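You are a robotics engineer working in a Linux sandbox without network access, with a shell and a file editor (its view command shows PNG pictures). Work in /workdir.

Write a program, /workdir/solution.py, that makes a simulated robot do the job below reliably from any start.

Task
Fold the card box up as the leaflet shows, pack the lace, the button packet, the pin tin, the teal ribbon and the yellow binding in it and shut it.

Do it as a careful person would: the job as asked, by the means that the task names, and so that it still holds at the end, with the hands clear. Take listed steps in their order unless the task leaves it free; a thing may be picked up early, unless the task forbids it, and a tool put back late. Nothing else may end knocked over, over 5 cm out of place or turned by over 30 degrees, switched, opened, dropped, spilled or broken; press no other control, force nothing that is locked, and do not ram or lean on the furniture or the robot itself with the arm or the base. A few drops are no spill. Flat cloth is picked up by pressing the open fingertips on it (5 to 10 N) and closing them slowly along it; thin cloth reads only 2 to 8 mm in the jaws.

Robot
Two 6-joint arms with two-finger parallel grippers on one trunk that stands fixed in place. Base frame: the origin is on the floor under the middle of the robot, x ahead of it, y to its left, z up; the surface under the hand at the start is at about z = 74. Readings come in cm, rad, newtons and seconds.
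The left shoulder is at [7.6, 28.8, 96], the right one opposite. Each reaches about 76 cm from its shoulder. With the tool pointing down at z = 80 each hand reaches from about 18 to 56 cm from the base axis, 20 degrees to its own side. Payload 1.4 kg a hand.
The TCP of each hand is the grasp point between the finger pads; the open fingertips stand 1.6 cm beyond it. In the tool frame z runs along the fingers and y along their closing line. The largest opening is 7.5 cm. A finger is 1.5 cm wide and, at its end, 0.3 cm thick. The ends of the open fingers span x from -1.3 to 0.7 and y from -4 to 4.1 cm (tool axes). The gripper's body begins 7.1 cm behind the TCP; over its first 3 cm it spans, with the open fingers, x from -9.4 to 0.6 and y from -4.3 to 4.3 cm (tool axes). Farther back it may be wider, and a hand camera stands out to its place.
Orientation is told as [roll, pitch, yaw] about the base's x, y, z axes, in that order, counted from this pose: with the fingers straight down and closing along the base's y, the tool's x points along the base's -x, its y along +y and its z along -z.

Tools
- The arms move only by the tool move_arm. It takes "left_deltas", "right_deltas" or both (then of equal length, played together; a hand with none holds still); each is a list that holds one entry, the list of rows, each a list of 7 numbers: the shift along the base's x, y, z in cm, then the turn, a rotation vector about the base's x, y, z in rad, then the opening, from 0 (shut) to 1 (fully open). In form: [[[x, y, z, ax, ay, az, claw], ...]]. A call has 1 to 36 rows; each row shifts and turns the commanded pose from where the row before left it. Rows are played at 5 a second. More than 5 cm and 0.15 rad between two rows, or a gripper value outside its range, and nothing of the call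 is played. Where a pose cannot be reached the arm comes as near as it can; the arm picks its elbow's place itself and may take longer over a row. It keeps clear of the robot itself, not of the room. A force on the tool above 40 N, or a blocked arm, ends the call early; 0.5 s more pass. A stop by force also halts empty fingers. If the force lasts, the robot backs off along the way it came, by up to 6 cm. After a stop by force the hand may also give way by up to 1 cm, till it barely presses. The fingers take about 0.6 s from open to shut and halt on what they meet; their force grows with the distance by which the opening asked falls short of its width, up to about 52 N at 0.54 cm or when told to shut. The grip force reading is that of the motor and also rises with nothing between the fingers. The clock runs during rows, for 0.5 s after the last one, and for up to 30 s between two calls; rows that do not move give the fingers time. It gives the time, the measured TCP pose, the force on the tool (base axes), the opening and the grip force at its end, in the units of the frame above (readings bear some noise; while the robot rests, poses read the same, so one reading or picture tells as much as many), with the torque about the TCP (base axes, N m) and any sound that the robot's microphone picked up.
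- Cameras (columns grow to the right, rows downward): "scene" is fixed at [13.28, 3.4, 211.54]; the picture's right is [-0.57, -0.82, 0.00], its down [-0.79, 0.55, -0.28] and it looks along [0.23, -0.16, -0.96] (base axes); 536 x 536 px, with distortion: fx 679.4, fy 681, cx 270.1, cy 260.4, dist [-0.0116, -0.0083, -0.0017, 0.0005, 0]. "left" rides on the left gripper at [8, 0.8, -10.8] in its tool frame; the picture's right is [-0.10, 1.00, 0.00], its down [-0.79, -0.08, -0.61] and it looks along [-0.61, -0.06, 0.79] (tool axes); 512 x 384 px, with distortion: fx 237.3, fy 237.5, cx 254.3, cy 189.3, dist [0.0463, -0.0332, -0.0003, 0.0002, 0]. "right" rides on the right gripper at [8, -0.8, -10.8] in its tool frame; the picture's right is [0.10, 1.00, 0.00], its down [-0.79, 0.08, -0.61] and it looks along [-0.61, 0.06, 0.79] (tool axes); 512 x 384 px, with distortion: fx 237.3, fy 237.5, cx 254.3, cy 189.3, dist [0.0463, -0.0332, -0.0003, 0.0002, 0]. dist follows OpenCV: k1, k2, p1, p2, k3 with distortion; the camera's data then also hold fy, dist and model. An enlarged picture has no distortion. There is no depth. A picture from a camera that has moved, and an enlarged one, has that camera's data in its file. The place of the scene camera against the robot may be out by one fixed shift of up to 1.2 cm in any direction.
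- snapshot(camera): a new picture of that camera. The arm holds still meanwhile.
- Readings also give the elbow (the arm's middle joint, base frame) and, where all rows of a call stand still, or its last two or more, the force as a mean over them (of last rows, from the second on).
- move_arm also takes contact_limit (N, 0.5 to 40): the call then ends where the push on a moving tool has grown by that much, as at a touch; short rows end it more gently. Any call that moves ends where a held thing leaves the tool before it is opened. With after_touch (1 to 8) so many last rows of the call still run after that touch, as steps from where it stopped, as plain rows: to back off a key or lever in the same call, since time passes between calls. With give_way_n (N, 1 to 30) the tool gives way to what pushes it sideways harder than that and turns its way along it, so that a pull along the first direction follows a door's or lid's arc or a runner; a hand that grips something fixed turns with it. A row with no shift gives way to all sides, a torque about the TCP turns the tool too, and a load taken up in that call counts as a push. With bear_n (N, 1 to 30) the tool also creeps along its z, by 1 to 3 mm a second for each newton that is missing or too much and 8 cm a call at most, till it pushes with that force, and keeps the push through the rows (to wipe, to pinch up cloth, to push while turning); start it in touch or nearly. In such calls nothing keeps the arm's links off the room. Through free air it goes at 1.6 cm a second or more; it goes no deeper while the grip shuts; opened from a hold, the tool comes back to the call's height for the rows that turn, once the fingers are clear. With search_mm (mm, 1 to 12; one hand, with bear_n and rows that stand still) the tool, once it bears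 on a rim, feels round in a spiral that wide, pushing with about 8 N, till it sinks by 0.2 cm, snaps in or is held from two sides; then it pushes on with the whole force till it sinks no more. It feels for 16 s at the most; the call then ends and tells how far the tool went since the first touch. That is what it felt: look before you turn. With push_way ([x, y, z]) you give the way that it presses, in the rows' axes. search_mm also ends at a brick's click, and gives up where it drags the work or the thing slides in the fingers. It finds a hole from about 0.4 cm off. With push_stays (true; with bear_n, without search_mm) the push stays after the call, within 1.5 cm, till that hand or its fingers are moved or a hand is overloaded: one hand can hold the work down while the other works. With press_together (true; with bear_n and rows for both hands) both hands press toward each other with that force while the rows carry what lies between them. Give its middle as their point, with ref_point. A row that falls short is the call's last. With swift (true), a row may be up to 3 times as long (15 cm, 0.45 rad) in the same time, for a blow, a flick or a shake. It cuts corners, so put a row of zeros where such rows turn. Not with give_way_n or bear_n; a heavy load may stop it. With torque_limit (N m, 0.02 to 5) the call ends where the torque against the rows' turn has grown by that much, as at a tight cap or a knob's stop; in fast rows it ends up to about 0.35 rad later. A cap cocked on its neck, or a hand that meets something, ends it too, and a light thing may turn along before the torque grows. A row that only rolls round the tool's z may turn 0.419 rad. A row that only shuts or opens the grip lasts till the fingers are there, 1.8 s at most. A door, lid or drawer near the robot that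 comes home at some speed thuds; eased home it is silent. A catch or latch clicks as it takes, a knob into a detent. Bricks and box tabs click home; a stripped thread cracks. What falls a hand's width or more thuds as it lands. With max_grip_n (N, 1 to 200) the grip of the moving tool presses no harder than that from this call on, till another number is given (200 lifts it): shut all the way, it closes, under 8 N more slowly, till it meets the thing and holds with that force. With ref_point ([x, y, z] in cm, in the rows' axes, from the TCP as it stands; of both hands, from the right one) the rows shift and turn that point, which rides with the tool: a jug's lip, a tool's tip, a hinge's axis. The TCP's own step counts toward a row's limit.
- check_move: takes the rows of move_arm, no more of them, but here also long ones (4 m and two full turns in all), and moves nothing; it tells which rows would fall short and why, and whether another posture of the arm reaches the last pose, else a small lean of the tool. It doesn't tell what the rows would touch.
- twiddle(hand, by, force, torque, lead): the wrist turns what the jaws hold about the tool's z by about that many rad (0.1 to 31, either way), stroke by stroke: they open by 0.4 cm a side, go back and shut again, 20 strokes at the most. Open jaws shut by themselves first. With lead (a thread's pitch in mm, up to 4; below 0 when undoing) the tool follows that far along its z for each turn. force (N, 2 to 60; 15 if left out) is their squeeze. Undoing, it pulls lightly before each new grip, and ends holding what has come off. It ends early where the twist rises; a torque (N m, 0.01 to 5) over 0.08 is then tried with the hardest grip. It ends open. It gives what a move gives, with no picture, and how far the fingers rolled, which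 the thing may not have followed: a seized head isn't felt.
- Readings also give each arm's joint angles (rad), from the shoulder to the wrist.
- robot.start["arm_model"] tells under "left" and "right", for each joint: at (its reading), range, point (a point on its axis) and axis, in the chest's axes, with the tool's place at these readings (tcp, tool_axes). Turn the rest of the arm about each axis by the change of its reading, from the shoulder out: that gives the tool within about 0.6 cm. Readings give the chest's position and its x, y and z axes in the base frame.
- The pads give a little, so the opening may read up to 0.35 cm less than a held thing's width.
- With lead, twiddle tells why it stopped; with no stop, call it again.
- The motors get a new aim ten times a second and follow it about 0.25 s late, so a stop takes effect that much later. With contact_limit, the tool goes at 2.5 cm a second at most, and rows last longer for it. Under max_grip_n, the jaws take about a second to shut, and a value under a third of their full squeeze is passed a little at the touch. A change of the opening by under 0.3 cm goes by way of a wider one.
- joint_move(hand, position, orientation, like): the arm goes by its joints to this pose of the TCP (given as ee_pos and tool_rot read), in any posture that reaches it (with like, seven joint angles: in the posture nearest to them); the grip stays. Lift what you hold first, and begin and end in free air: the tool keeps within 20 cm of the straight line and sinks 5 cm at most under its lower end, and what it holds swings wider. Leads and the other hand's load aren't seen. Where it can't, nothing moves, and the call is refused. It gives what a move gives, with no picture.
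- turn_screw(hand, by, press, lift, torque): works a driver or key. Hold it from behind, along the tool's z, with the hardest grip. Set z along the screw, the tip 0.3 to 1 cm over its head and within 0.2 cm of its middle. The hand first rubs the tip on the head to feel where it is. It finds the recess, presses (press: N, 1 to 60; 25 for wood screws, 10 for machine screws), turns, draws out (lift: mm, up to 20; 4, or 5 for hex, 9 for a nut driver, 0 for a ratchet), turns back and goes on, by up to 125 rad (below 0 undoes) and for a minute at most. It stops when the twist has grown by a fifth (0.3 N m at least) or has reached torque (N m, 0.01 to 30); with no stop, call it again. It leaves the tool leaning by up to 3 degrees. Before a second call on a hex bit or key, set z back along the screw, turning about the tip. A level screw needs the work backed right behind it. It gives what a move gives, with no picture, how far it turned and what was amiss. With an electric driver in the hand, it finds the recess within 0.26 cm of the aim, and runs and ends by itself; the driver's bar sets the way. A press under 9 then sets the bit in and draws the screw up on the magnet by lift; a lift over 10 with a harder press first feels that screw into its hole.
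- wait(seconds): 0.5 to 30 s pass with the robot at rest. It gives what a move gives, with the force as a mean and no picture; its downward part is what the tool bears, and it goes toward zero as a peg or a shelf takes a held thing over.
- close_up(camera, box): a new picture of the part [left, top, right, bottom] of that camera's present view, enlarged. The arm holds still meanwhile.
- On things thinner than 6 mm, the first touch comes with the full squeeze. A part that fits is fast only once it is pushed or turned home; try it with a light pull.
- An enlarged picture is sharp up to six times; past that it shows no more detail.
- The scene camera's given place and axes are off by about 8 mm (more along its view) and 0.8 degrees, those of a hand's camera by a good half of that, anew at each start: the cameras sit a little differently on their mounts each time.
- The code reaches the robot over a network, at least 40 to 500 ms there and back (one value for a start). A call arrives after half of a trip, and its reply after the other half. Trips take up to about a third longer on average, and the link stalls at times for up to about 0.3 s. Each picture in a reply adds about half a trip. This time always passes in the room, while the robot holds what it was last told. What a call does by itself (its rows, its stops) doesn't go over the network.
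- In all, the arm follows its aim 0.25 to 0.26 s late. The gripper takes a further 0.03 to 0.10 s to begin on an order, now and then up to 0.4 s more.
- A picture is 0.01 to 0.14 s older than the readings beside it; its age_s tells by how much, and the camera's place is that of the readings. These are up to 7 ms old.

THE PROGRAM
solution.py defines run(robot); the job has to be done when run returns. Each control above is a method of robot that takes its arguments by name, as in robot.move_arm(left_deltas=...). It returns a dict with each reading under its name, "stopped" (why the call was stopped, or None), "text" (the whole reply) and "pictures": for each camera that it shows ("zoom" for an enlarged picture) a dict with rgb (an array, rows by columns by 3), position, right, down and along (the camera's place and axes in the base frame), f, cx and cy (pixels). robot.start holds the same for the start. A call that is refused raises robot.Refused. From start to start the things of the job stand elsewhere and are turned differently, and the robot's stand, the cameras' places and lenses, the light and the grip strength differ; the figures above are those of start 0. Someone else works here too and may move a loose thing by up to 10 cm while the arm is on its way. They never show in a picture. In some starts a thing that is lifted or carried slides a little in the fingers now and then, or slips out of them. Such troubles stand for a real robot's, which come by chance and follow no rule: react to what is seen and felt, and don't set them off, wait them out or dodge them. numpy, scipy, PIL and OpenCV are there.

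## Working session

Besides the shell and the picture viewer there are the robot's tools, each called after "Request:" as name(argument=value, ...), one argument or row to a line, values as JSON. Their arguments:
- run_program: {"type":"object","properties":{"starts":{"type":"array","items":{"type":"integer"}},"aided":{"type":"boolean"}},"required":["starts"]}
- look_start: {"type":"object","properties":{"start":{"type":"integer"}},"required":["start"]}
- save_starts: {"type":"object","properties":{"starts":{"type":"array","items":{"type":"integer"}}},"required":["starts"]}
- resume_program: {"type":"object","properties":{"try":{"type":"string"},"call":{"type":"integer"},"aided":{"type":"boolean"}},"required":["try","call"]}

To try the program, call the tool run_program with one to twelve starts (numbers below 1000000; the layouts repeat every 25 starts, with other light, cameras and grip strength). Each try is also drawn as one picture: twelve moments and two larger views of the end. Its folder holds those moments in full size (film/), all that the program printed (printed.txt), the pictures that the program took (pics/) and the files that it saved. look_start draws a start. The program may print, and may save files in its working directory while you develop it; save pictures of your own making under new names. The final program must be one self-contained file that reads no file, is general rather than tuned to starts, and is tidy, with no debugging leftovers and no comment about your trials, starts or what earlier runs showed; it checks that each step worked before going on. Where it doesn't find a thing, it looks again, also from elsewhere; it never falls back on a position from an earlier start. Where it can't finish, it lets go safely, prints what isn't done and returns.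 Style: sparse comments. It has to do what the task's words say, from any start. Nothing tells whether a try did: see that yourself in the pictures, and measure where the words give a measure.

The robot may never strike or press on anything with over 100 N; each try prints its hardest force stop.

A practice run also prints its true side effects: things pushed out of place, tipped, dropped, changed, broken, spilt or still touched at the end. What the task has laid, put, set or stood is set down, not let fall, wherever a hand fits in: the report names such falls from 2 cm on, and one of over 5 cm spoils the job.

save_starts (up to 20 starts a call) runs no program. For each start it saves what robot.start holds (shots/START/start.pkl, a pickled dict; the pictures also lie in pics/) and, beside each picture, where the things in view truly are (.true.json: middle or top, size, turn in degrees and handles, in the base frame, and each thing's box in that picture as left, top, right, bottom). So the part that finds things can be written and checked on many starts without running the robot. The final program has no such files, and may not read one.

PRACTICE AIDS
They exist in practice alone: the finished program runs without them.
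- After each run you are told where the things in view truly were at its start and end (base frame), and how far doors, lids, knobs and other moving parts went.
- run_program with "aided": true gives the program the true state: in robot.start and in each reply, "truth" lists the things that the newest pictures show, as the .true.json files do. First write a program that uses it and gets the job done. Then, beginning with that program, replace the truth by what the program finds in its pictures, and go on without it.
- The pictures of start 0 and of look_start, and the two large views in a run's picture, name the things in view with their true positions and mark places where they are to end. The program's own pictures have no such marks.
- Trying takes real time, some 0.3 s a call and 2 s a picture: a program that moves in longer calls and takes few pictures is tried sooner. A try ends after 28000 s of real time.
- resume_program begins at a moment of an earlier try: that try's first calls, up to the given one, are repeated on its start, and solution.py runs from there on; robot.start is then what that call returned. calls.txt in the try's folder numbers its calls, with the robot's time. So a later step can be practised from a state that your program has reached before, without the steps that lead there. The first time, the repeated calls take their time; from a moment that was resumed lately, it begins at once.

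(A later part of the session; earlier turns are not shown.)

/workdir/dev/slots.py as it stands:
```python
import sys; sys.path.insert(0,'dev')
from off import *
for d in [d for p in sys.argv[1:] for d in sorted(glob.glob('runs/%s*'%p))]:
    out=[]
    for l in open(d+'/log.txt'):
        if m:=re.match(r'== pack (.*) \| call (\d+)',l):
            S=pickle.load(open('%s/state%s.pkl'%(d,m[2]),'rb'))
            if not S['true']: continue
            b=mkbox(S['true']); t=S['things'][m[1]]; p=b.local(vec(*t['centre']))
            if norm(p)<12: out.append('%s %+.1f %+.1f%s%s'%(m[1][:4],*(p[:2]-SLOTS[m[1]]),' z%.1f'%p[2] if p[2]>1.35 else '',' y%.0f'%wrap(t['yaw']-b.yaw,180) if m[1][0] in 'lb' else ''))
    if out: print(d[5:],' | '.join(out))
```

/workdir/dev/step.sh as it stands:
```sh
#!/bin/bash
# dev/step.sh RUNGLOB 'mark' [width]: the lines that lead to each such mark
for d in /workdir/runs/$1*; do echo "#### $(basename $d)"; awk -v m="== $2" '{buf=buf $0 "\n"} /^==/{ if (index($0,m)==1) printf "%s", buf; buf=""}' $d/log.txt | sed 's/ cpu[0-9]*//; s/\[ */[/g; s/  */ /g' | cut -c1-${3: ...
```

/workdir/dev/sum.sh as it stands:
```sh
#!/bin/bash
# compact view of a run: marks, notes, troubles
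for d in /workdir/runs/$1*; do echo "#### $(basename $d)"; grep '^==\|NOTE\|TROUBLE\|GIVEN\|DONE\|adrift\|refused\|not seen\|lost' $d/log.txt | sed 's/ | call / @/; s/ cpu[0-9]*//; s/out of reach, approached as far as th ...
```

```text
truly, at the start (base frame, cm): card box middle [42.7, -2.3, 74.1], turned 33.0 degrees; lace middle [64.9, 43.0, 74.9], turned 114.0 degrees; card box inside top [42.6, -2.2, 74.3], turned 33.0 degrees; button packet middle [51.6, 31.9, 74.9], turned 135.0 degrees; pin tin middle [56.2, -25.9, 74.9], turned -115.0 degrees; teal ribbon middle [39.7, -36.2, 74.9], turned -129.0 degrees; yellow binding middle [31.7, -24.4, 74.9], turned -89.0 degrees; card box lid middle [31.5, 15.0, 74.1], turned to -0.0 degrees (shut 90.0, open 0.0); card box back wall middle [37.0, 6.6, 74.1], turned to -0.0 degrees (shut 90.0, open 0.0); card box left lid wing middle [22.5, 9.5, 74.1], turned to 0.0 degrees (shut 90.0, open 0.0); card box left back ear middle [27.3, 0.2, 74.1], turned to 0.0 degrees (shut 90.0, open 0.0); card box right lid wing middle [40.2, 21.0, 74.1], turned to 0.0 degrees (shut 90.0, open 0.0); card box lid flap middle [26.3, 23.0, 74.1], turned to 0.0 degrees (shut 90.0, open 0.0); card box right back ear middle [46.7, 12.8, 74.1], turned to 0.0 degrees (shut 90.0, open 0.0); card box left side middle [33.0, -8.6, 74.1], turned to 0.0 degrees (shut 90.0, open 0.0); card box right side middle [52.4, 4.0, 74.1], turned to 0.0 degrees (shut 90.0, open 0.0)
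truly, at the end (base frame, cm): card box middle [38.4, -9.1, 74.1], turned 11.0 degrees; card box inside top [38.4, -8.9, 74.3], turned 11.0 degrees; card box wall top middle [40.0, -16.8, 79.0], turned to 78.9 degrees (shut 90.0, open 0.0); card box front wall middle [40.0, -17.1, 76.6], turned to 89.5 degrees (shut 90.0, open 0.0); card box left front ear middle [33.8, -18.0, 76.6], turned to 89.6 degrees (shut 90.0, open 0.0); card box inner wall middle [39.9, -16.4, 76.7], turned to 100.0 degrees (shut 90.0, open 0.0); card box lid flap middle [39.8, -16.0, 76.9], turned to 86.9 degrees (shut 90.0, open 0.0); card box back wall middle [36.8, -1.0, 76.6], turned to 87.4 degrees (shut 90.0, open 0.0); card box left back ear middle [30.5, -2.7, 76.6], turned to 89.7 degrees (shut 90.0, open 0.0); card box lid middle [38.3, -8.4, 78.9], turned to 92.8 degrees (shut 90.0, open 0.0); card box left lid wing middle [29.7, -10.4, 77.1], turned to 87.7 degrees (shut 90.0, open 0.0); card box left side middle [29.4, -10.9, 76.6], turned to 89.2 degrees (shut 90.0, open 0.0); card box right lid wing middle [46.9, -7.0, 77.1], turned to 87.7 degrees (shut 90.0, open 0.0); card box right side middle [47.4, -7.3, 76.6], turned to 89.2 degrees (shut 90.0, open 0.0)
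truly, parts that move: card box lid turns from 90 (shut) to 0 (open) degrees: -0 at the start, -1.9 to 92.8 on the way, 92.8 at the end; card box back wall turns from 90 (shut) to 0 (open) degrees: -0 at the start, -1.5 to 90.5 on the way, 87.4 at the end; card box left lid wing turns from 90 (shut) to 0 (open) degrees: 0 at the start, 0 to 164.2 on the way, 87.7 at the end; card box left back ear turns from 90 (shut) to 0 (open) degrees: 0 at the start, -19.4 to 170.3 on the way, 89.7 at the end; card box right lid wing turns from 90 (shut) to 0 (open) degrees: 0 at the start, 0 to 162.1 on the way, 87.7 at the end; card box lid flap turns from 90 (shut) to 0 (open) degrees: 0 at the start, -17.1 to 108.5 on the way, 86.9 at the end; card box right back ear turns from 90 (shut) to 0 (open) degrees: 0 at the start, -33.5 to 168.3 on the way, 89.7 at the end; card box left side turns from 90 (shut) to 0 (open) degrees: 0 at the start, -0.1 to 150.4 on the way, 89.2 at the end

start 28: the program ran to its end; ended at 1462 s after 815 calls; force stops 0; side effects: none; picture: runs/108_start28/film.png
truly, at the start (base frame, cm): card box middle [46.7, -10.8, 74.1], turned 1.0 degrees; lace middle [36.4, 32.1, 74.9], turned 79.0 degrees; card box inside top [46.7, -10.7, 74.3], turned 1.0 degrees; button packet middle [30.0, 20.0, 74.9], turned 120.0 degrees; pin tin middle [59.8, -44.4, 74.9], turned -32.0 degrees; teal ribbon middle [28.9, -41.7, 74.9], turned 4.0 degrees; yellow binding middle [46.0, -38.3, 74.9], turned -77.0 degrees; card box left back ear middle [34.9, -0.6, 74.1], turned to 0.0 degrees (shut 90.0, open 0.0); card box left lid wing middle [35.7, 9.9, 74.1], turned to 0.0 degrees (shut 90.0, open 0.0); card box left front ear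 middle [35.4, -21.8, 74.1], turned to -0.0 degrees (shut 90.0, open 0.0); card box left side middle [35.2, -11.1, 74.1], turned to 0.0 degrees (shut 90.0, open 0.0); card box back wall middle [46.5, -0.3, 74.1], turned to -0.0 degrees (shut 90.0, open 0.0); card box lid middle [46.2, 9.8, 74.1], turned to 0.0 degrees (shut 90.0, open 0.0); card box wall top middle [47.0, -24.1, 74.1], turned to -0.0 degrees (shut 90.0, open 0.0); card box front wall middle [47.0, -21.4, 74.1], turned to -0.0 degrees (shut 90.0, open 0.0); card box inner wall middle [47.1, -26.8, 74.1], turned to 0.0 degrees (shut 90.0, open 0.0)
truly, at the end (base frame, cm): card box middle [39.2, -9.7, 74.1], turned 9.0 degrees; card box wall top middle [40.5, -17.5, 79.0], turned to 80.3 degrees (shut 90.0, open 0.0); card box left front ear middle [34.3, -18.5, 76.6], turned to 89.6 degrees (shut 90.0, open 0.0); card box lid flap middle [40.4, -16.7, 77.0], turned to 87.2 degrees (shut 90.0, open 0.0); card box front wall middle [40.6, -17.8, 76.6], turned to 89.5 degrees (shut 90.0, open 0.0); card box inner wall middle [40.5, -17.1, 76.7], turned to 98.7 degrees (shut 90.0, open 0.0); card box lid middle [39.1, -9.0, 79.0], turned to 92.4 degrees (shut 90.0, open 0.0); card box left lid wing middle [30.5, -10.8, 77.1], turned to 87.7 degrees (shut 90.0, open 0.0); card box right front ear middle [46.7, -16.4, 76.6], turned to 89.6 degrees (shut 90.0, open 0.0); card box left side middle [30.2, -11.2, 76.6], turned to 89.2 degrees (shut 90.0, open 0.0); card box left back ear middle [31.5, -3.1, 76.6], turned to 89.6 degrees (shut 90.0, open 0.0); card box back wall middle [37.9, -1.6, 76.6], turned to 87.4 degrees (shut 90.0, open 0.0); card box right lid wing middle [47.8, -7.9, 77.1], turned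 to 87.7 degrees (shut 90.0, open 0.0); card box right side middle [48.3, -8.2, 76.6], turned to 89.2 degrees (shut 90.0, open 0.0); card box right back ear middle [44.3, -0.9, 76.6], turned to 89.6 degrees (shut 90.0, open 0.0)
truly, parts that move: card box left back ear turns from 90 (shut) to 0 (open) degrees: 0 at the start, -21.1 to 172 on the way, 89.6 at the end; card box left lid wing turns from 90 (shut) to 0 (open) degrees: 0 at the start, 0 to 164.8 on the way, 87.7 at the end; card box left front ear turns from 90 (shut) to 0 (open) degrees: -0 at the start, -44.4 to 160.5 on the way, 89.6 at the end; card box left side turns from 90 (shut) to 0 (open) degrees: 0 at the start, 0 to 151.9 on the way, 89.2 at the end; card box back wall turns from 90 (shut) to 0 (open) degrees: -0 at the start, -1.4 to 90.5 on the way, 87.4 at the end; card box lid turns from 90 (shut) to 0 (open) degrees: 0 at the start, -2.3 to 92.4 on the way, 92.4 at the end; card box wall top turns from 90 (shut) to 0 (open) degrees: -0 at the start, -0 to 92.5 on the way, 80.3 at the end; card box front wall turns from 90 (shut) to 0 (open) degrees: -0 at the start, -0 to 91.4 on the way, 89.5 at the end

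start 35: the program ran to its end; ended at 1561 s after 816 calls; force stops 0; side effects: none; picture: runs/108_start35/film.png
truly, at the start (base frame, cm): card box middle [49.8, -11.9, 74.1], turned 23.0 degrees; lace middle [63.7, 28.9, 74.9], turned -169.0 degrees; card box inside top [49.8, -11.7, 74.3], turned 23.0 degrees; button packet middle [46.7, 31.2, 74.9], turned -133.0 degrees; pin tin middle [58.3, -38.9, 74.9], turned 112.0 degrees; teal ribbon middle [73.6, -36.0, 74.9], turned 39.0 degrees; yellow binding middle [47.4, -37.4, 74.9], turned -171.0 degrees; card box left front ear middle [43.4, -26.3, 74.1], turned to -0.0 degrees (shut 90.0, open 0.0); card box left side middle [39.2, -16.4, 74.1], turned to 0.0 degrees (shut 90.0, open 0.0); card box front wall middle [54.0, -21.6, 74.1], turned to -0.0 degrees (shut 90.0, open 0.0); card box wall top middle [55.1, -24.1, 74.1], turned to -0.0 degrees (shut 90.0, open 0.0); card box left back ear middle [35.1, -6.7, 74.1], turned to 0.0 degrees (shut 90.0, open 0.0); card box inner wall middle [56.1, -26.6, 74.1], turned to -0.0 degrees (shut 90.0, open 0.0); card box back wall middle [45.7, -2.1, 74.1], turned to -0.0 degrees (shut 90.0, open 0.0); card box left lid wing middle [31.9, 3.2, 74.1], turned to 0.0 degrees (shut 90.0, open 0.0); card box right front ear middle [64.7, -17.2, 74.1], turned to -0.0 degrees (shut 90.0, open 0.0)
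truly, at the end (base frame, cm): card box middle [40.5, -7.8, 74.1], turned 14.0 degrees; card box left back ear middle [32.3, -1.7, 76.6], turned to 89.6 degrees (shut 90.0, open 0.0); card box wall top middle [42.3, -15.5, 79.0], turned to 80.6 degrees (shut 90.0, open 0.0); card box left front ear middle [36.2, -16.9, 76.6], turned to 89.6 degrees (shut 90.0, open 0.0); card box left lid wing middle [31.8, -9.5, 77.1], turned to 87.7 degrees (shut 90.0, open 0.0); card box lid flap middle [42.1, -14.7, 76.9], turned to 86.8 degrees (shut 90.0, open 0.0); card box front wall middle [42.4, -15.8, 76.6], turned to 89.5 degrees (shut 90.0, open 0.0); card box inner wall middle [42.2, -15.1, 76.7], turned to 98.4 degrees (shut 90.0, open 0.0); card box left side middle [31.5, -10.0, 76.6], turned to 89.2 degrees (shut 90.0, open 0.0); card box back wall middle [38.5, 0.2, 76.6], turned to 87.4 degrees (shut 90.0, open 0.0); card box lid middle [40.3, -7.2, 78.9], turned to 92.8 degrees (shut 90.0, open 0.0); card box right front ear middle [48.4, -14.0, 76.6], turned to 89.6 degrees (shut 90.0, open 0.0); card box right back ear middle [44.9, 1.3, 76.6], turned to 89.6 degrees (shut 90.0, open 0.0); card box right lid wing middle [48.9, -5.4, 77.1], turned to 87.7 degrees (shut 90.0, open 0.0); card box right side middle [49.4, -5.7, 76.6], turned to 89.2 degrees (shut 90.0, open 0.0)
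truly, parts that move: card box left front ear turns from 90 (shut) to 0 (open) degrees: -0 at the start, -42.8 to 163.6 on the way, 89.6 at the end; card box left side turns from 90 (shut) to 0 (open) degrees: 0 at the start, 0 to 151.2 on the way, 89.2 at the end; card box front wall turns from 90 (shut) to 0 (open) degrees: -0 at the start, -0 to 90.8 on the way, 89.5 at the end; card box wall top turns from 90 (shut) to 0 (open) degrees: -0 at the start, -0 to 98.4 on the way, 80.6 at the end; card box left back ear turns from 90 (shut) to 0 (open) degrees: 0 at the start, -42.8 to 162.7 on the way, 89.6 at the end; card box inner wall turns from 90 (shut) to 0 (open) degrees: -0 at the start, -0 to 107.1 on the way, 98.4 at the end; card box back wall turns from 90 (shut) to 0 (open) degrees: -0 at the start, -1.5 to 90.5 on the way, 87.4 at the end; card box left lid wing turns from 90 (shut) to 0 (open) degrees: 0 at the start, 0 to 161.6 on the way, 87.7 at the end

start 26: the program ran to its end; ended at 1181 s after 596 calls; force stops 1, the hardest at 40 N; side effects: none; picture: runs/108_start26/film.png
truly, at the start (base frame, cm): card box middle [49.5, -5.9, 74.1], turned -8.0 degrees; lace middle [39.0, 49.8, 74.9], turned -13.0 degrees; card box inside top [49.6, -5.7, 74.3], turned -8.0 degrees; button packet middle [41.6, 28.6, 74.9], turned -99.0 degrees; pin tin middle [66.6, -23.9, 74.9], turned 143.0 degrees; teal ribbon middle [57.2, -30.0, 74.9], turned 174.0 degrees; yellow binding middle [49.4, -39.3, 74.9], turned 135.0 degrees; card box left back ear middle [39.7, 6.2, 74.1], turned to 0.0 degrees (shut 90.0, open 0.0); card box left lid wing middle [42.2, 16.4, 74.1], turned to 0.0 degrees (shut 90.0, open 0.0); card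 box left side middle [38.1, -4.2, 74.1], turned to 0.0 degrees (shut 90.0, open 0.0); card box back wall middle [51.1, 4.6, 74.1], turned to -0.0 degrees (shut 90.0, open 0.0); card box left front ear middle [36.5, -14.8, 74.1], turned to -0.0 degrees (shut 90.0, open 0.0); card box lid middle [52.6, 14.5, 74.1], turned to 0.0 degrees (shut 90.0, open 0.0); card box inner wall middle [47.2, -21.7, 74.1], turned to 0.0 degrees (shut 90.0, open 0.0); card box lid flap middle [54.0, 24.0, 74.1], turned to 0.0 degrees (shut 90.0, open 0.0); card box wall top middle [47.6, -19.0, 74.1], turned to -0.0 degrees (shut 90.0, open 0.0)
truly, at the end (base frame, cm): card box middle [45.6, -3.9, 74.1], turned 18.0 degrees; lace middle [39.0, 49.8, 74.9], turned -13.0 degrees; card box inside top [45.6, -3.8, 74.3], turned 18.0 degrees; button packet middle [36.8, 33.6, 74.9], turned 8.0 degrees; pin tin middle [66.6, -23.9, 74.9], turned 143.0 degrees; teal ribbon middle [40.5, -38.2, 74.9], turned 160.0 degrees; card box left front ear middle [39.6, -14.8, 77.9], turned to 75.9 degrees (shut 90.0, open 0.0); card box lid flap middle [36.5, 24.9, 74.2], turned to 0.2 degrees (shut 90.0, open 0.0); card box lid middle [39.4, 15.7, 74.2], turned to -0.1 degrees (shut 90.0, open 0.0); card box right lid wing middle [49.4, 19.2, 74.2], turned to 1.1 degrees (shut 90.0, open 0.0); card box left lid wing middle [29.3, 12.8, 74.2], turned to 0.2 degrees (shut 90.0, open 0.0); card box inner wall middle [50.5, -19.2, 74.2], turned to -0.0 degrees (shut 90.0, open 0.0); card box wall top middle [49.7, -16.6, 74.2], turned to -0.0 degrees (shut 90.0, open 0.0); card box front wall middle [48.8, -14.0, 74.2], turned to 0.0 degrees (shut 90.0, open 0.0); card box back wall middle [42.4,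 6.1, 74.2], turned to 0.0 degrees (shut 90.0, open 0.0); card box left back ear middle [34.5, 1.0, 77.8], turned to 85.6 degrees (shut 90.0, open 0.0)
truly, parts that move: card box left back ear turns from 90 (shut) to 0 (open) degrees: 0 at the start, -8.7 to 159.9 on the way, 85.6 at the end; card box left lid wing turns from 90 (shut) to 0 (open) degrees: 0 at the start, 0 to 0.3 on the way, 0.2 at the end; card box left side turns from 90 (shut) to 0 (open) degrees: 0 at the start, -0.1 to 145.4 on the way, 42.5 at the end; card box back wall turns from 90 (shut) to 0 (open) degrees: -0 at the start, -0 to 9 on the way, 0 at the end; card box left front ear turns from 90 (shut) to 0 (open) degrees: -0 at the start, -23.6 to 144 on the way, 75.9 at the end; card box lid turns from 90 (shut) to 0 (open) degrees: 0 at the start, -0.1 to 0 on the way, -0.1 at the end; card box inner wall turns from 90 (shut) to 0 (open) degrees: 0 at the start, 0 to 0 on the way, -0 at the end; card box lid flap turns from 90 (shut) to 0 (open) degrees: 0 at the start, 0 to 0.2 on the way, 0.2 at the end
Not done: fold_ear far front ear does not succeed

start 29: the program ran to its end; ended at 1720 s after 945 calls; force stops 1, the hardest at 41 N; side effects: none; picture: runs/108_start29/film.png
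truly, at the start (base frame, cm): card box middle [46.7, -8.4, 74.1], turned 17.0 degrees; lace middle [51.6, 32.5, 74.9], turned 127.0 degrees; card box inside top [46.6, -8.2, 74.3], turned 17.0 degrees; button packet middle [42.1, 35.6, 74.9], turned 114.0 degrees; pin tin middle [68.8, -36.8, 74.9], turned -69.0 degrees; teal ribbon middle [41.1, -42.4, 74.9], turned -158.0 degrees; yellow binding middle [51.6, -38.7, 74.9], turned -140.0 degrees; card box left lid wing middle [30.4, 8.5, 74.1], turned to 0.0 degrees (shut 90.0, open 0.0); card box lid middle [40.6, 11.4, 74.1], turned to 0.0 degrees (shut 90.0, open 0.0); card box left back ear middle [32.5, -1.7, 74.1], turned to 0.0 degrees (shut 90.0, open 0.0); card box back wall middle [43.6, 1.8, 74.1], turned to -0.0 degrees (shut 90.0, open 0.0); card box lid flap middle [37.8, 20.5, 74.1], turned to 0.0 degrees (shut 90.0, open 0.0); card box left front ear middle [38.8, -22.0, 74.1], turned to -0.0 degrees (shut 90.0, open 0.0); card box left side middle [35.6, -11.8, 74.1], turned to 0.0 degrees (shut 90.0, open 0.0); card box right lid wing middle [50.6, 14.8, 74.1], turned to 0.0 degrees (shut 90.0, open 0.0); card box wall top middle [50.6, -21.1, 74.1], turned to -0.0 degrees (shut 90.0, open 0.0)
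truly, at the end (base frame, cm): card box middle [37.7, -8.8, 74.1], turned 12.0 degrees; card box inside top [37.7, -8.6, 74.3], turned 12.0 degrees; card box wall top middle [39.4, -16.5, 79.0], turned to 80.5 degrees (shut 90.0, open 0.0); card box left front ear middle [33.2, -17.8, 76.6], turned to 89.6 degrees (shut 90.0, open 0.0); card box lid flap middle [39.2, -15.7, 77.1], turned to 87.5 degrees (shut 90.0, open 0.0); card box front wall middle [39.4, -16.8, 76.6], turned to 89.5 degrees (shut 90.0, open 0.0); card box inner wall middle [39.3, -16.1, 76.7], turned to 98.6 degrees (shut 90.0, open 0.0); card box lid middle [37.6, -8.1, 79.0], turned to 92.0 degrees (shut 90.0, open 0.0); card box left lid wing middle [29.1, -10.3, 77.2], turned to 87.6 degrees (shut 90.0, open 0.0); card box left side middle [28.7, -10.7, 76.6], turned to 89.1 degrees (shut 90.0, open 0.0); card box back wall middle [36.0, -0.7, 76.6], turned to 87.3 degrees (shut 90.0, open 0.0); card box left back ear middle [29.7, -2.5, 76.6], turned to 89.6 degrees (shut 90.0, open 0.0); card box right lid wing middle [46.2, -6.6, 77.2], turned to 87.6 degrees (shut 90.0, open 0.0); card box right side middle [46.7, -6.9, 76.6], turned to 89.1 degrees (shut 90.0, open 0.0)
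truly, parts that move: card box left lid wing turns from 90 (shut) to 0 (open) degrees: 0 at the start, 0 to 164.8 on the way, 87.6 at the end; card box lid turns from 90 (shut) to 0 (open) degrees: 0 at the start, -1.8 to 92 on the way, 92 at the end; card box left back ear turns from 90 (shut) to 0 (open) degrees: 0 at the start, -6.8 to 164.3 on the way, 89.6 at the end; card box back wall turns from 90 (shut) to 0 (open) degrees: -0 at the start, -1.6 to 90.5 on the way, 87.3 at the end; card box lid flap turns from 90 (shut) to 0 (open) degrees: 0 at the start, -19.2 to 111.5 on the way, 87.5 at the end; card box left front ear turns from 90 (shut) to 0 (open) degrees: -0 at the start, -20.3 to 164.7 on the way, 89.6 at the end; card box left side turns from 90 (shut) to 0 (open) degrees: 0 at the start, -0.1 to 144.3 on the way, 89.1 at the end; card box right lid wing turns from 90 (shut) to 0 (open) degrees: 0 at the start, 0 to 162.1 on the way, 87.6 at the end

start 32: the program ran to its end; ended at 1518 s after 897 calls; force stops 0; side effects: none; picture: runs/108_start32/film.png
truly, at the start (base frame, cm): card box middle [44.5, -1.4, 74.1], turned 3.0 degrees; lace middle [42.0, 43.9, 74.9], turned -100.0 degrees; card box inside top [44.5, -1.2, 74.3], turned 3.0 degrees; button packet middle [52.6, 52.4, 74.9], turned -169.0 degrees; pin tin middle [37.3, -42.2, 74.9], turned 109.0 degrees; teal ribbon middle [30.4, -30.1, 74.9], turned -52.0 degrees; yellow binding middle [58.0, -27.4, 74.9], turned 116.0 degrees; card box left back ear middle [32.4, 8.4, 74.1], turned to 0.0 degrees (shut 90.0, open 0.0); card box left front ear middle [33.7, -12.8, 74.1], turned to -0.0 degrees (shut 90.0, open 0.0); card box left lid wing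 middle [32.8, 18.9, 74.1], turned to 0.0 degrees (shut 90.0, open 0.0); card box inner wall middle [45.5, -17.4, 74.1], turned to 0.0 degrees (shut 90.0, open 0.0); card box wall top middle [45.3, -14.7, 74.1], turned to -0.0 degrees (shut 90.0, open 0.0); card box front wall middle [45.2, -12.0, 74.1], turned to -0.0 degrees (shut 90.0, open 0.0); card box back wall middle [43.9, 9.2, 74.1], turned to -0.0 degrees (shut 90.0, open 0.0); card box lid middle [43.3, 19.2, 74.1], turned to 0.0 degrees (shut 90.0, open 0.0); card box left side middle [33.0, -2.1, 74.1], turned to 0.0 degrees (shut 90.0, open 0.0)
truly, at the end (base frame, cm): card box middle [38.2, -9.7, 74.1], turned 10.0 degrees; card box inside top [38.2, -9.5, 74.3], turned 10.0 degrees; card box wall top middle [39.6, -17.4, 79.0], turned to 80.5 degrees (shut 90.0, open 0.0); card box left front ear middle [33.4, -18.5, 76.6], turned to 89.6 degrees (shut 90.0, open 0.0); card box back wall middle [36.7, -1.6, 76.6], turned to 87.4 degrees (shut 90.0, open 0.0); card box front wall middle [39.6, -17.8, 76.6], turned to 89.5 degrees (shut 90.0, open 0.0); card box lid flap middle [39.4, -16.6, 77.0], turned to 87.1 degrees (shut 90.0, open 0.0); card box inner wall middle [39.5, -17.1, 76.7], turned to 98.6 degrees (shut 90.0, open 0.0); card box left back ear middle [30.4, -3.2, 76.6], turned to 89.6 degrees (shut 90.0, open 0.0); card box lid middle [38.1, -9.0, 79.0], turned to 92.5 degrees (shut 90.0, open 0.0); card box left lid wing middle [29.5, -10.9, 77.1], turned to 87.7 degrees (shut 90.0, open 0.0); card box left side middle [29.1, -11.3, 76.6], turned to 89.2 degrees (shut 90.0, open 0.0); card box right lid wing middle [46.7, -7.8, 77.1], turned to 87.7 degrees (shut 90.0, open 0.0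); card box right side middle [47.2, -8.1, 76.6], turned to 89.2 degrees (shut 90.0, open 0.0); leaflet middle [79.1, 6.2, 87.3], turned -90.0 degrees
truly, parts that move: card box left back ear turns from 90 (shut) to 0 (open) degrees: 0 at the start, -47.6 to 166.2 on the way, 89.6 at the end; card box left front ear turns from 90 (shut) to 0 (open) degrees: -0 at the start, -41.6 to 162.4 on the way, 89.6 at the end; card box left lid wing turns from 90 (shut) to 0 (open) degrees: 0 at the start, 0 to 162.5 on the way, 87.7 at the end; card box inner wall turns from 90 (shut) to 0 (open) degrees: 0 at the start, 0 to 108.8 on the way, 98.6 at the end; card box wall top turns from 90 (shut) to 0 (open) degrees: -0 at the start, -0 to 91.1 on the way, 80.5 at the end; card box front wall turns from 90 (shut) to 0 (open) degrees: -0 at the start, -0 to 91.3 on the way, 89.5 at the end; card box back wall turns from 90 (shut) to 0 (open) degrees: -0 at the start, -1.6 to 90.5 on the way, 87.4 at the end; card box lid turns from 90 (shut) to 0 (open) degrees: 0 at the start, -13.6 to 92.5 on the way, 92.5 at the end
```

```bash
cd /workdir; head -40 runs/108_start41/log.txt | cut -c1-200; dev/sum.sh 108_start26 170
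```

```text
sighted [True, True, True]
  cal left True [ 0.32 -0.02  0.49  2.11 -0.52  0.99] [-0.05 -0.2  -0.07]
  cal left True [ 0.19 -0.02  0.58  1.94 -0.68  0.8 ] [ 0.   -0.1  -0.02]
  stirred 0.09635083460629355
  cal right True [-1.36  1.16  0.47  4.13  0.45  1.33] [-0.08  0.57 -0.01]
  cal right True [-1.4   1.11  0.35  4.26  0.69  1.43] [0.11 0.61 0.08]
  stirred 0.7615778732210701
== found | call 41 t73 cpu7 (43.3 -2.4 -22) 
TROUBLE no free place for the pin tin
sighted [True, True, True]
TROUBLE no free place for the pin tin
sighted [True, True, True]
TROUBLE no free place for the pin tin
sighted [True, True, True]
TROUBLE no free place for the pin tin
sighted [True, True, True]
TROUBLE no free place for the pin tin
sighted [True, True, True]
TROUBLE no free place for the pin tin
sighted [True, True, True]
TROUBLE no free place for the pin tin
sighted [True, True, True]
TROUBLE no free place for the pin tin
sighted [True, True, True]
TROUBLE no free place for the pin tin
sighted [True, True, True]
TROUBLE no free place for the pin tin
sighted [True, True, True]
TROUBLE no free place for the pin tin
sighted [True, True, True]
TROUBLE no free place for the pin tin
sighted [True, True, True]
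TROUBLE no free place for the pin tin
sighted [True, True, True]
TROUBLE no free place for the pin tin
sighted [True, True, True]
TROUBLE no free place for the pin tin
sighted [True, True, True]
TROUBLE no free place for the pin tin
sighted [True, True, True]
#### 108_start26
found; cleared; cleared; cleared; slid; slid; == calibrated @215 t398 (39.6 -8.3 0) 
== wall far wall @266 t511 (39.6 -8.4 0) fW86? fF-16? fB-16? fw1
== wall near wall @297 t581 (40.6 -8.5 4) nW80 fW85? nF-9 fF-16 nB-9? fB-16? fw1
== fold_ear far back ear @324 t645 (40.6 -8.5 4) nW80? fW74? nF-9 fF-16? nB-9? fB91? fw1
== fold_ear near back ear @351 t702 (40.6 -8.5 4) nW68? fW74? nF-9 fF-16? nB86? fB91? fw1
NOTE ['stopped in row 5 (right hand): the force on the tool passed its limit at 40 N (the readings are from after the stop); the commanded pose is now the measured one']
adrift right [0.06 0.03 0.23] [ 0.   -0.42 -0.27  0.58  0.03 -0.03]
adrift left [ 0.   -0.27  0.81] [ 0.12 -0.76 -0.45  0.52 -0.34  0.23]
== fold_ear near front ear @382 t771 (45.7 -4.2 18) nW44? fW74? nF-4 fF-16? nB86? fB90 fw1
TROUBLE the box is out of reach
== move box @387 t781 (45.7 -4.2 18) nW44? fW74? nF-4 fF-16? nB86 fB90 fw1
TROUBLE the box is out of reach
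== move box @392 t786 (45.7 -4.2 18) nW44? fW74? nF-4 fF-16? nB86 fB90 fw1
TROUBLE the box is out of reach
== move box @397 t790 (45.7 -4.2 18) nW44? fW74? nF-4 fF-16? nB86 fB90 fw1
TROUBLE the box is out of reach
== move box @402 t795 (45.7 -4.2 18) nW44? fW74? nF-4 fF-16? nB86 fB90 fw1
== stand_wall near wall @417 t830 (45.7 -4.2 18) nW44? fW74? nF-4 fF-16? nB86 fB90 fw1
== stand_wall near wall @432 t865 (45.7 -4.2 18) nW44? fW74? nF-4 fF-16? nB86 fB90 fw1
== fold_ear near front ear @459 t933 (45.6 -4.0 18) nW42? fW74? nF76 fF-16? nB86 fB90 fw1
TROUBLE the box is out of reach
== move box @464 t938 (45.6 -4.0 18) nW42? fW74? nF76 fF-16? nB86? fB90 fw1
TROUBLE the box is out of reach
== move box @469 t944 (45.6 -4.0 18) nW42? fW74? nF76 fF-16? nB86? fB90 fw1
TROUBLE the box is out of reach
== move box @474 t949 (45.6 -4.0 18) nW42? fW74? nF76 fF-16? nB86? fB90 fw1
TROUBLE the box is out of reach
== move box @479 t954 (45.6 -4.0 18) nW42? fW74? nF76 fF-16? nB86? fB90 fw1
== stand_wall near wall @494 t989 (45.6 -4.0 18) nW42? fW74? nF76 fF-16? nB86? fB90 fw1
== stand_wall near wall @509 t1026 (45.6 -4.0 18) nW42? fW74? nF76 fF-16? nB86? fB90 fw1
TROUBLE the hands cannot both reach the box
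== fold_ear far front ear @526 t1065 (45.7 -4.0 18) nW42 fW84? nF76 fF48? nB86? fB90? fw1
TROUBLE the box is out of reach
== move box @531 t1071 (45.7 -4.0 18) nW42 fW84? nF76 fF48? nB86? fB90? fw1
TROUBLE the box is out of reach
== move box @536 t1076 (45.7 -4.0 18) nW42? fW84? nF76 fF48? nB86 fB90? fw1
TROUBLE the box is out of reach
== move box @541 t1081 (45.7 -4.0 18) nW42? fW84? nF76 fF48? nB86 fB90? fw1
TROUBLE the box is out of reach
== move box @546 t1086 (45.7 -4.0 18) nW42? fW84? nF76 fF48? nB86 fB90? fw1
== stand_wall near wall @561 t1122 (45.6 -3.9 18) nW42? fW84? nF76 fF47? nB86? fB90 fw1
== stand_wall near wall @576 t1158 (45.6 -3.9 18) nW42? fW84? nF76 fF47? nB86? fB90 fw1
TROUBLE the hands cannot both reach the box
== fold_ear far front ear @581 t1164 (45.6 -3.9 18) nW42? fW84? nF76 fF47? nB86 fB90? fw1
TROUBLE the hands cannot both reach the box
== fold_ear far front ear @586 t1169 (45.6 -3.9 18) nW42? fW84? nF76 fF47? nB86 fB90? fw1
TROUBLE the hands cannot both reach the box
== fold_ear far front ear @591 t1174 (45.6 -3.9 18) nW42? fW84? nF76 fF47? nB86 fB90? fw1
TROUBLE the hands cannot both reach the box
== fold_ear far front ear @596 t1179 (45.6 -3.9 18) nW42? fW84? nF76 fF47? nB86 fB90? fw1
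GIVEN UP fold_ear far front ear does not succeed
```

```bash
cd /workdir && for s in 33 34 36 39 42 30 28 35 29 32; do echo "## $s"; grep '^==\|NOTE\|TROUBLE\|GIVEN\|DONE\|not seen\|lost\|meets' runs/108_start$s/log.txt | sed 's/ | call.*//; s/^== //; s/out of reach, approached as far as the arm can//; s/fold_ear/e/; s/ front ear/F/; s/ back ear/B/; s/near/n/; s/far/f/' | grep -v 'heard' | cut -c1-110 | tr '\n' ';'; echo; done; python3 dev/slots.py 108
```

```text
## 33
found;cleared pin tin;cleared yellow binding;slid;cleared teal ribbon;slid;calibrated;wall f wall;wall n wall;TROUBLE the hands cannot both reach the box;e fB;move box;e fB;e nB;e nB;e nF;e fF;raise_front front;stand_wall f wall;roll_front front;move box;raise_back back;fold_wing n wing;fold_wing f wing;fold_flap flap;pack lace;pack button packet;pack pin tin;pack teal ribbon;pack yellow binding;spread_walls walls;shut lid;DONE;
## 34
found;cleared lace;slid;slid;slid;slid;calibrated;wall f wall;NOTE ['stopped in row 2 (left hand): the arm was blocked (hand on something outside); the commanded pose is no;wall n wall;wall n wall;TROUBLE the hands cannot both reach the box;e fB;move box;e fB;e nB;e nF;e fF;raise_front front;stand_wall n wall;stand_wall f wall;roll_front front;move box;e nB;raise_back back;raise_back back;fold_wing n wing;fold_wing f wing;fold_flap flap;pack lace;pack button packet;pack pin tin;pack teal ribbon;pack yellow binding;pack yellow binding;spread_walls walls;shut lid;DONE;
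## 36
found;cleared lace;cleared yellow binding;slid;calibrated;wall f wall;wall f wall;wall n wall;e fB;e nB;e nF;e fF;raise_front front;stand_wall f wall;roll_front front;move box;raise_back back;fold_wing n wing;fold_wing f wing;fold_flap flap;pack lace;pack button packet;pack button packet;pack pin tin;pack teal ribbon;pack yellow binding;spread_walls walls;shut lid;DONE;
## 39
found;cleared teal ribbon;slid;calibrated;wall f wall;wall n wall;e fB;move box;e fB;stand_wall f wall;e nB;NOTE ['stopped in row 5 (right hand): the force on the tool passed its limit at 40 N (the readings are from af;NOTE ['stopped in row 5 (right hand): the force on the tool passed its limit at 40 N (the readings are from af;e nF;move box;e nF;e fF;raise_front front;stand_wall f wall;roll_front front;roll_front front;move box;raise_back back;fold_wing n wing;fold_wing f wing;fold_flap flap;pack lace;pack button packet;pack button packet;pack pin tin;pack teal ribbon;pack yellow binding;spread_walls walls;shut lid;DONE;
## 42
found;cleared teal ribbon;cleared lace;slid;slid;calibrated;wall f wall;wall n wall;e fB;e nB;e nF;e fF;raise_front front;stand_wall f wall;roll_front front;move box;raise_back back;fold_wing n wing;fold_wing f wing;fold_flap flap;pack lace;pack button packet;pack button packet;pack button packet;pack pin tin;pack teal ribbon;pack yellow binding;spread_walls walls;shut lid;DONE;
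## 30
found;cleared pin tin;cleared yellow binding;slid;slid;calibrated;NOTE ['left hand : row 21 (row 21: the arm would meet the other arm; short by 0.4 cm and 0.017 rad)'];NOTE ['left hand : row 2 (row 2: the arm would meet the other arm; short by 0.4 cm and 0.0 rad)'];wall f wall;wall n wall;e fB;e nB;e nF;e fF;raise_front front;stand_wall f wall;roll_front front;move box;e nB;raise_back back;fold_wing n wing;fold_wing f wing;fold_flap flap;pack lace;pack lace;pack lace;pack lace;pack lace;pack button packet;pack pin tin;pack teal ribbon;pack yellow binding;spread_walls walls;shut lid;DONE;
## 28
found;cleared lace;cleared button packet;slid;calibrated;NOTE ['left hand : row 26 (row 26: the arm would meet the other arm; short by 0.5 cm and 0.052 rad)'];NOTE ['left hand : row 1 (row 1: the arm would meet the other arm; short by 0.6 cm and 0.035 rad)'];wall f wall;wall n wall;e fB;e nB;e nF;e fF;raise_front front;stand_wall n wall;stand_wall f wall;roll_front front;move box;e nB;raise_back back;fold_wing n wing;fold_wing f wing;fold_flap flap;pack lace;pack button packet;pack pin tin;pack teal ribbon;pack yellow binding;spread_walls walls;shut lid;DONE;
## 35
found;cleared button packet;slid;slid;calibrated;wall f wall;wall n wall;TROUBLE the hands cannot both reach the box;e fB;move box;e fB;e nB;e nF;e fF;raise_front front;stand_wall f wall;roll_front front;move box;raise_back back;fold_wing n wing;fold_wing f wing;fold_flap flap;pack lace;pack button packet;pack pin tin;pack teal ribbon;pack teal ribbon;pack yellow binding;spread_walls walls;shut lid;DONE;
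## 29
found;slid;slid;cleared lace;slid;calibrated;NOTE ["left hand : row 10 (row 10: the arm would meet the robot's body; short by 0.4 cm and 0.035 rad)"];wall f wall;wall n wall;move box;e fB;e nB;stand_wall n wall;e nF;e fF;raise_front front;stand_wall n wall;stand_wall f wall;roll_front front;stand_wall n wall;stand_wall f wall;NOTE ['stopped in row 2 (right hand): the force on the tool passed its limit at 41 N (the readings are from af;NOTE ['stopped in row 2 (right hand): the arm was blocked; the commanded pose is now the measured one'];NOTE ['stopped in row 2 (right hand): the arm was blocked; the commanded pose is now the measured one'];NOTE ['stopped in row 6 (right hand): the held thing left the tool; the commanded pose is now the measured one;roll_front front;move box;roll_front front;move box;e nB;raise_back back;fold_wing n wing;fold_wing f wing;NOTE ['left hand : row 22 (row 22: joint 4 at its end (1 is at the shoulder); short by 0.2 cm and 0.07 rad)'];fold_flap flap;pack lace;pack button packet;pack pin tin;pack teal ribbon;pack yellow binding;spread_walls walls;shut lid;DONE;
## 32
found;cleared yellow binding;cleared teal ribbon;slid;calibrated;wall f wall;wall n wall;e fB;e nB;e nF;e fF;raise_front front;stand_wall f wall;NOTE ['right hand : row 4 (row 4: joint 4 at its end (1 is at the shoulder); short by 0.9 cm and 0.0 rad)'];NOTE ['right hand : row 2 (row 2: joint 4 at its end (1 is at the shoulder); short by 1.6 cm and 0.0 rad)'];NOTE ['right hand : row 1 (row 1: joint 4 at its end (1 is at the shoulder); short by 1.0 cm and 0.0 rad)'];roll_front front;move box;e nB;raise_back back;fold_wing n wing;fold_wing f wing;fold_flap flap;pack lace;pack button packet;pack pin tin;pack teal ribbon;pack yellow binding;spread_walls walls;shut lid;DONE;
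108_start28 lace -0.2 -0.0 y4 | butt +0.3 +0.1 y-90 | pin  +0.0 -0.2 | teal +0.1 +0.1 | yell +0.1 -0.2
108_start29 lace -0.2 +0.1 y0 | butt +0.4 -0.1 y-90 | pin  +0.2 +0.3 | teal +0.4 +0.2 | yell +0.2 +0.2
108_start30 lace -0.3 +0.5 y3 | butt +0.1 +0.5 y89 | pin  +0.1 +0.3 | teal -0.3 -0.0 | yell -0.0 +0.4
108_start32 lace +0.1 +0.2 y4 | butt -0.1 +0.1 y-89 | pin  -0.5 -0.1 | teal +0.1 -0.1 | yell -0.0 -0.2
108_start33 lace +0.0 +0.2 y-3 | butt +0.0 +0.1 y-90 | pin  -0.3 +0.4 | teal -0.2 +0.4 | yell -0.2 +0.2
108_start34 lace +0.1 +0.6 y-3 | butt +0.2 +0.6 y88 | pin  +0.1 +0.1 | teal +0.3 -0.0 | yell +0.3 +0.2
108_start35 lace +0.0 +0.3 y-2 | butt +0.2 -0.0 y89 | pin  -0.3 -0.0 | teal +0.2 +0.3 | yell -0.0 +0.1
108_start36 lace -0.7 +0.3 y0 | butt +0.4 -0.1 y89 | pin  +0.3 +0.1 | teal +0.2 +0.2 | yell +0.3 +0.2
108_start39 lace +0.2 -0.1 y-2 | butt +0.2 -0.0 y-88 | pin  -0.1 +0.2 | teal -0.1 +0.1 | yell +0.1 +0.2
108_start42 lace +0.2 +0.3 y0 | butt -0.4 +0.6 y-90 | pin  -0.1 +0.4 | teal +0.2 +0.4 | yell -0.2 +0.3
```

```bash
cd /workdir && dev/step.sh 108_start26 'fold_ear near front' 190 | head -14; dev/step.sh 108_start39 'fold_ear near front' 190 | head -40;  dev/step.sh 108_start26 'fold_ear near back' 190 | head -14; dev/step.sh 108_start26 'wall near' 190 | tail -4; sed -n '/^def within/,/^def fit_box/p' src/c_see.py | head -20; grep -n 'table' src/c_see.py
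```

```text
#### 108_start26
pair right [75, 12, 15] hold [0.39 5.99 1.95] [0.01 -0.24 -0.97] room 4.3 merit 6.9
pin l tip [-0.55 6.57 0.14] F [-0.35 -0.52 -13.94] w0.00 lag0.09 5.4 (40.6 -8.5 4) nF-9
NOTE ['stopped in row 5 (right hand): the force on the tool passed its limit at 40 N (the readings are from after the stop); the commanded pose is now the measured one']
adrift right [0.06 0.03 0.23] [0. -0.42 -0.27 0.58 0.03 -0.03]
ear r tip [-13.26 -5.45 3.47] F [0.2 0.23 -0.66] w4.98 lag0.00 0.1 (45.7 -4.2 18) nF-4
adrift left [0. -0.27 0.81] [0.12 -0.76 -0.45 0.52 -0.34 0.23]
pair right [0, 5, 15] hold [0.39 5.99 1.95] [0.01 -0.24 -0.97] room 4.9 merit 5.3
pin l tip [-5.15 3.93 0.15] F [-0.5 -0.34 -14.02] w0.00 lag0.08 5.4 (45.7 -4.2 18) nF-4
ear r tip [-15.37 -4.15 2.67] F [0.01 0.16 -1.08] w0.00 lag0.01 0.3 (45.7 -4.2 18) nF-4
 look9 mis 0.00 off [-0.6 0.3] -0.3 
== fold_ear near front ear | call 382 t771 (45.7 -4.2 18) nW44? fW74? nF-4 fF-16? nB86? fB90 fw1
pair right [75, 12, 15] hold [0.29 4.3 1.86] [0.03 -0.24 -0.97] room 5.6 merit 5.9
pin l tip [-0.37 4.71 0.01] F [-0.23 -0.41 -13.97] w0.00 lag0.09 6.0 (45.7 -4.2 18) nF-4
#### 108_start39
pair right [75, 12, 15] hold [0.39 6.02 1.95] [0. -0.24 -0.97] room 4.4 merit 6.9
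pin l tip [0.08 5.5 0.17] F [-0. 0.33 -14.5 ] w0.01 lag0.08 5.2 (39.3 -7.3 1) nF-35
NOTE ['stopped in row 5 (right hand): the force on the tool passed its limit at 40 N (the readings are from after the stop); the commanded pose is now the measured one']
adrift right [0.26 0.09 0.25] [-0.15 -0.09 -0.53 0.31 -0.08 -0.12]
NOTE ['stopped in row 5 (right hand): the force on the tool passed its limit at 40 N (the readings are from after the stop); the commanded pose is now the measured one']
adrift right [0.34 0.25 0.34] [0.17 -0.18 -0.44 -0.18 0.15 0.12]
ear r tip [-10.8 -4.74 3.7 ] F [0.75 1.55 -3.47] w5.02 lag0.01 0.7 (41.8 -4.2 25) nF-23
adrift left [0.05 0.02 0.51] [-0.06 -0.64 -0.04 0.34 0.02 0.02]
pair right [0, 5, 15] hold [0.39 6.02 1.95] [0. -0.24 -0.97] room 5.1 merit 5.3
pin l tip [-1.33 3.21 0.16] F [0.19 0.26 -14.62] w0.01 lag0.08 5.3 (41.8 -4.2 25) nF-24
ear r tip [-13.06 -3.02 2.7 ] F [0.32 0.47 -1.2 ] w0.00 lag0.01 0.1 (41.8 -4.2 25) nF-24
 look10 mis 0.00 off [-0.12 -0.85] -0.6 
== fold_ear near front ear | call 361 t662 (41.8 -4.2 25) nW79 fW85? nF-24 fF-11? nB90 fB88 nw1 fw1
pair right [75, 12, 15] hold [0.39 6.01 1.95] [0. -0.24 -0.97] room 4.3 merit 5.6
pin l tip [-0. 5.35 0.19] F [0.15 0.34 -14.63] w0.01 lag0.08 5.3 (39.2 -7.1 1) nF-26
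ear r tip [-5.78 -5.82 3.34] F [0.12 1.3 -0.37] w5.06 lag0.02 0.5 (39.3 -7.1 1) nF96
pair right [0, 0, 15] hold [0.39 6.01 1.95] [0. -0.24 -0.97] room 5.0 merit 4.9
pin l tip [-0.13 5.4 0.17] F [0.2 0.31 -14.65] w0.01 lag0.09 5.2 (39.3 -7.1 1) nF48
ear r tip [-7.78 -4.97 2.63] F [-0.39 0.81 -1.2 ] w0.01 lag0.01 0.5 (39.3 -7.1 1) nF158
 look12 mis 0.00 off [-0.12 -0.75] -0.3 
== fold_ear near front ear | call 402 t742 (39.3 -7.1 1) nW76? fW85? nF84 fF-11? nB90 fB88? nw1 fw1
#### 108_start26
pair left [75, 12, 15] hold [0. -6. 1.9] [0. 0. -1.] room 4.1 merit 6.6
pin r tip [-0.45 -5.41 0.14] F [0.34 -0.08 -14.32] w0.00 lag0.06 3.3 (40.6 -8.5 4) nB-9
ear l tip [-3.25 5.53 3.57] F [0.73 -1.04 -0.31] w4.95 lag0.02 1.0 (40.6 -8.5 4) nB94
pair left [0, 0, 15] hold [0. -6. 1.9] [0. 0. -1.] room 4.2 merit 2.9
pin r tip [-0.39 -5.43 0.1 ] F [0.3 -0.1 -14.16] w0.00 lag0.07 3.3 (40.6 -8.5 4) nB48
ear l tip [-6.39 3.81 2.79] F [0.12 -0.94 -1.51] w0.00 lag0.01 0.4 (40.6 -8.5 4) nB158
 look8 mis 0.00 off [-0.63 0.35] -0.1 
== fold_ear near back ear | call 351 t702 (40.6 -8.5 4) nW68? fW74? nF-9 fF-16? nB86? fB91? fw1
press r tip [-7.51 -3.92 1.99] F [5.27 -1.13 -12.03] w3.51 lag0.15 3.7 (40.6 -8.5 4) nW140 nF-11 nB0?
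press r tip [-7.38 -3.97 1.72] F [5.35 -0.85 -16.82] w3.45 lag0.19 4.4 (40.6 -8.5 4) nW145 nF-24 nB0?
 look6 mis 0.00 off [-0.63 0.4 ] -0.1 
== wall near wall | call 297 t581 (40.6 -8.5 4) nW80 fW85? nF-9 fF-16 nB-9? fB-16? fw1
def within(low, high):
    return ((PLAN[..., :2] > low) & (PLAN[..., :2] < high)).all(2)


def sample(image, pixels):
    pixels = pixels.astype('f4')
    return cv2.remap(image, pixels[..., 0], pixels[..., 1], cv2.INTER_LINEAR, borderValue=0)


def fill(image, pixels, value=1):
    hull = cv2.convexHull(np.round(np.clip(pixels, -2e4, 2e4) * 16).astype('i4'))
    cv2.fillConvexPoly(image, hull, value, shift=4)
    return image


def solve(residuals, x, rounds):
    """Robust Gauss-Newton steps; gives the solution and its information matrix."""
    for _ in range(rounds):
        r = residuals(x)
        J = np.array([(residuals(x + 1e-4 * e) - r) / 1e-4 for e in np.eye(len(x))])
3:CARD_TINT = vec(0.18, 0.365)  # log(R/G), log(G/B), against the table's
74:    def table_colour(self):
78:    def balance(self, table):
79:        self.tint -= table[:2].astype('f4')
80:        self.light = self.rgb[..., 1] / table[2]
87:        self.table = ((norm(self.tint, axis=2) < 0.07) & (np.abs(self.light - 1) < 0.42)).astype('f4')
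165:    """The box at the place and turn, anywhere on the table, where its shape covers most card."""
217:def find_table_edge(views):
218:    """The x of the table's near edge."""
219:    table, known = 0, 1e-3
222:        table, known = table + (view.plan(view.table) * weight).sum(1), known + weight.sum(1)
223:    step = np.convolve(table / known, np.repeat((1, -1), 4), 'same')
264:    likely = where & (share([view.free * np.maximum(view.table, view.card) for view in views], 29) > 0.3)
268:        likely &= cv2.blur(view.plan(view.table * view.free, 1.6), (13, 13)) < 0.92
304:            self.colour[name] = view.table_colour()
```

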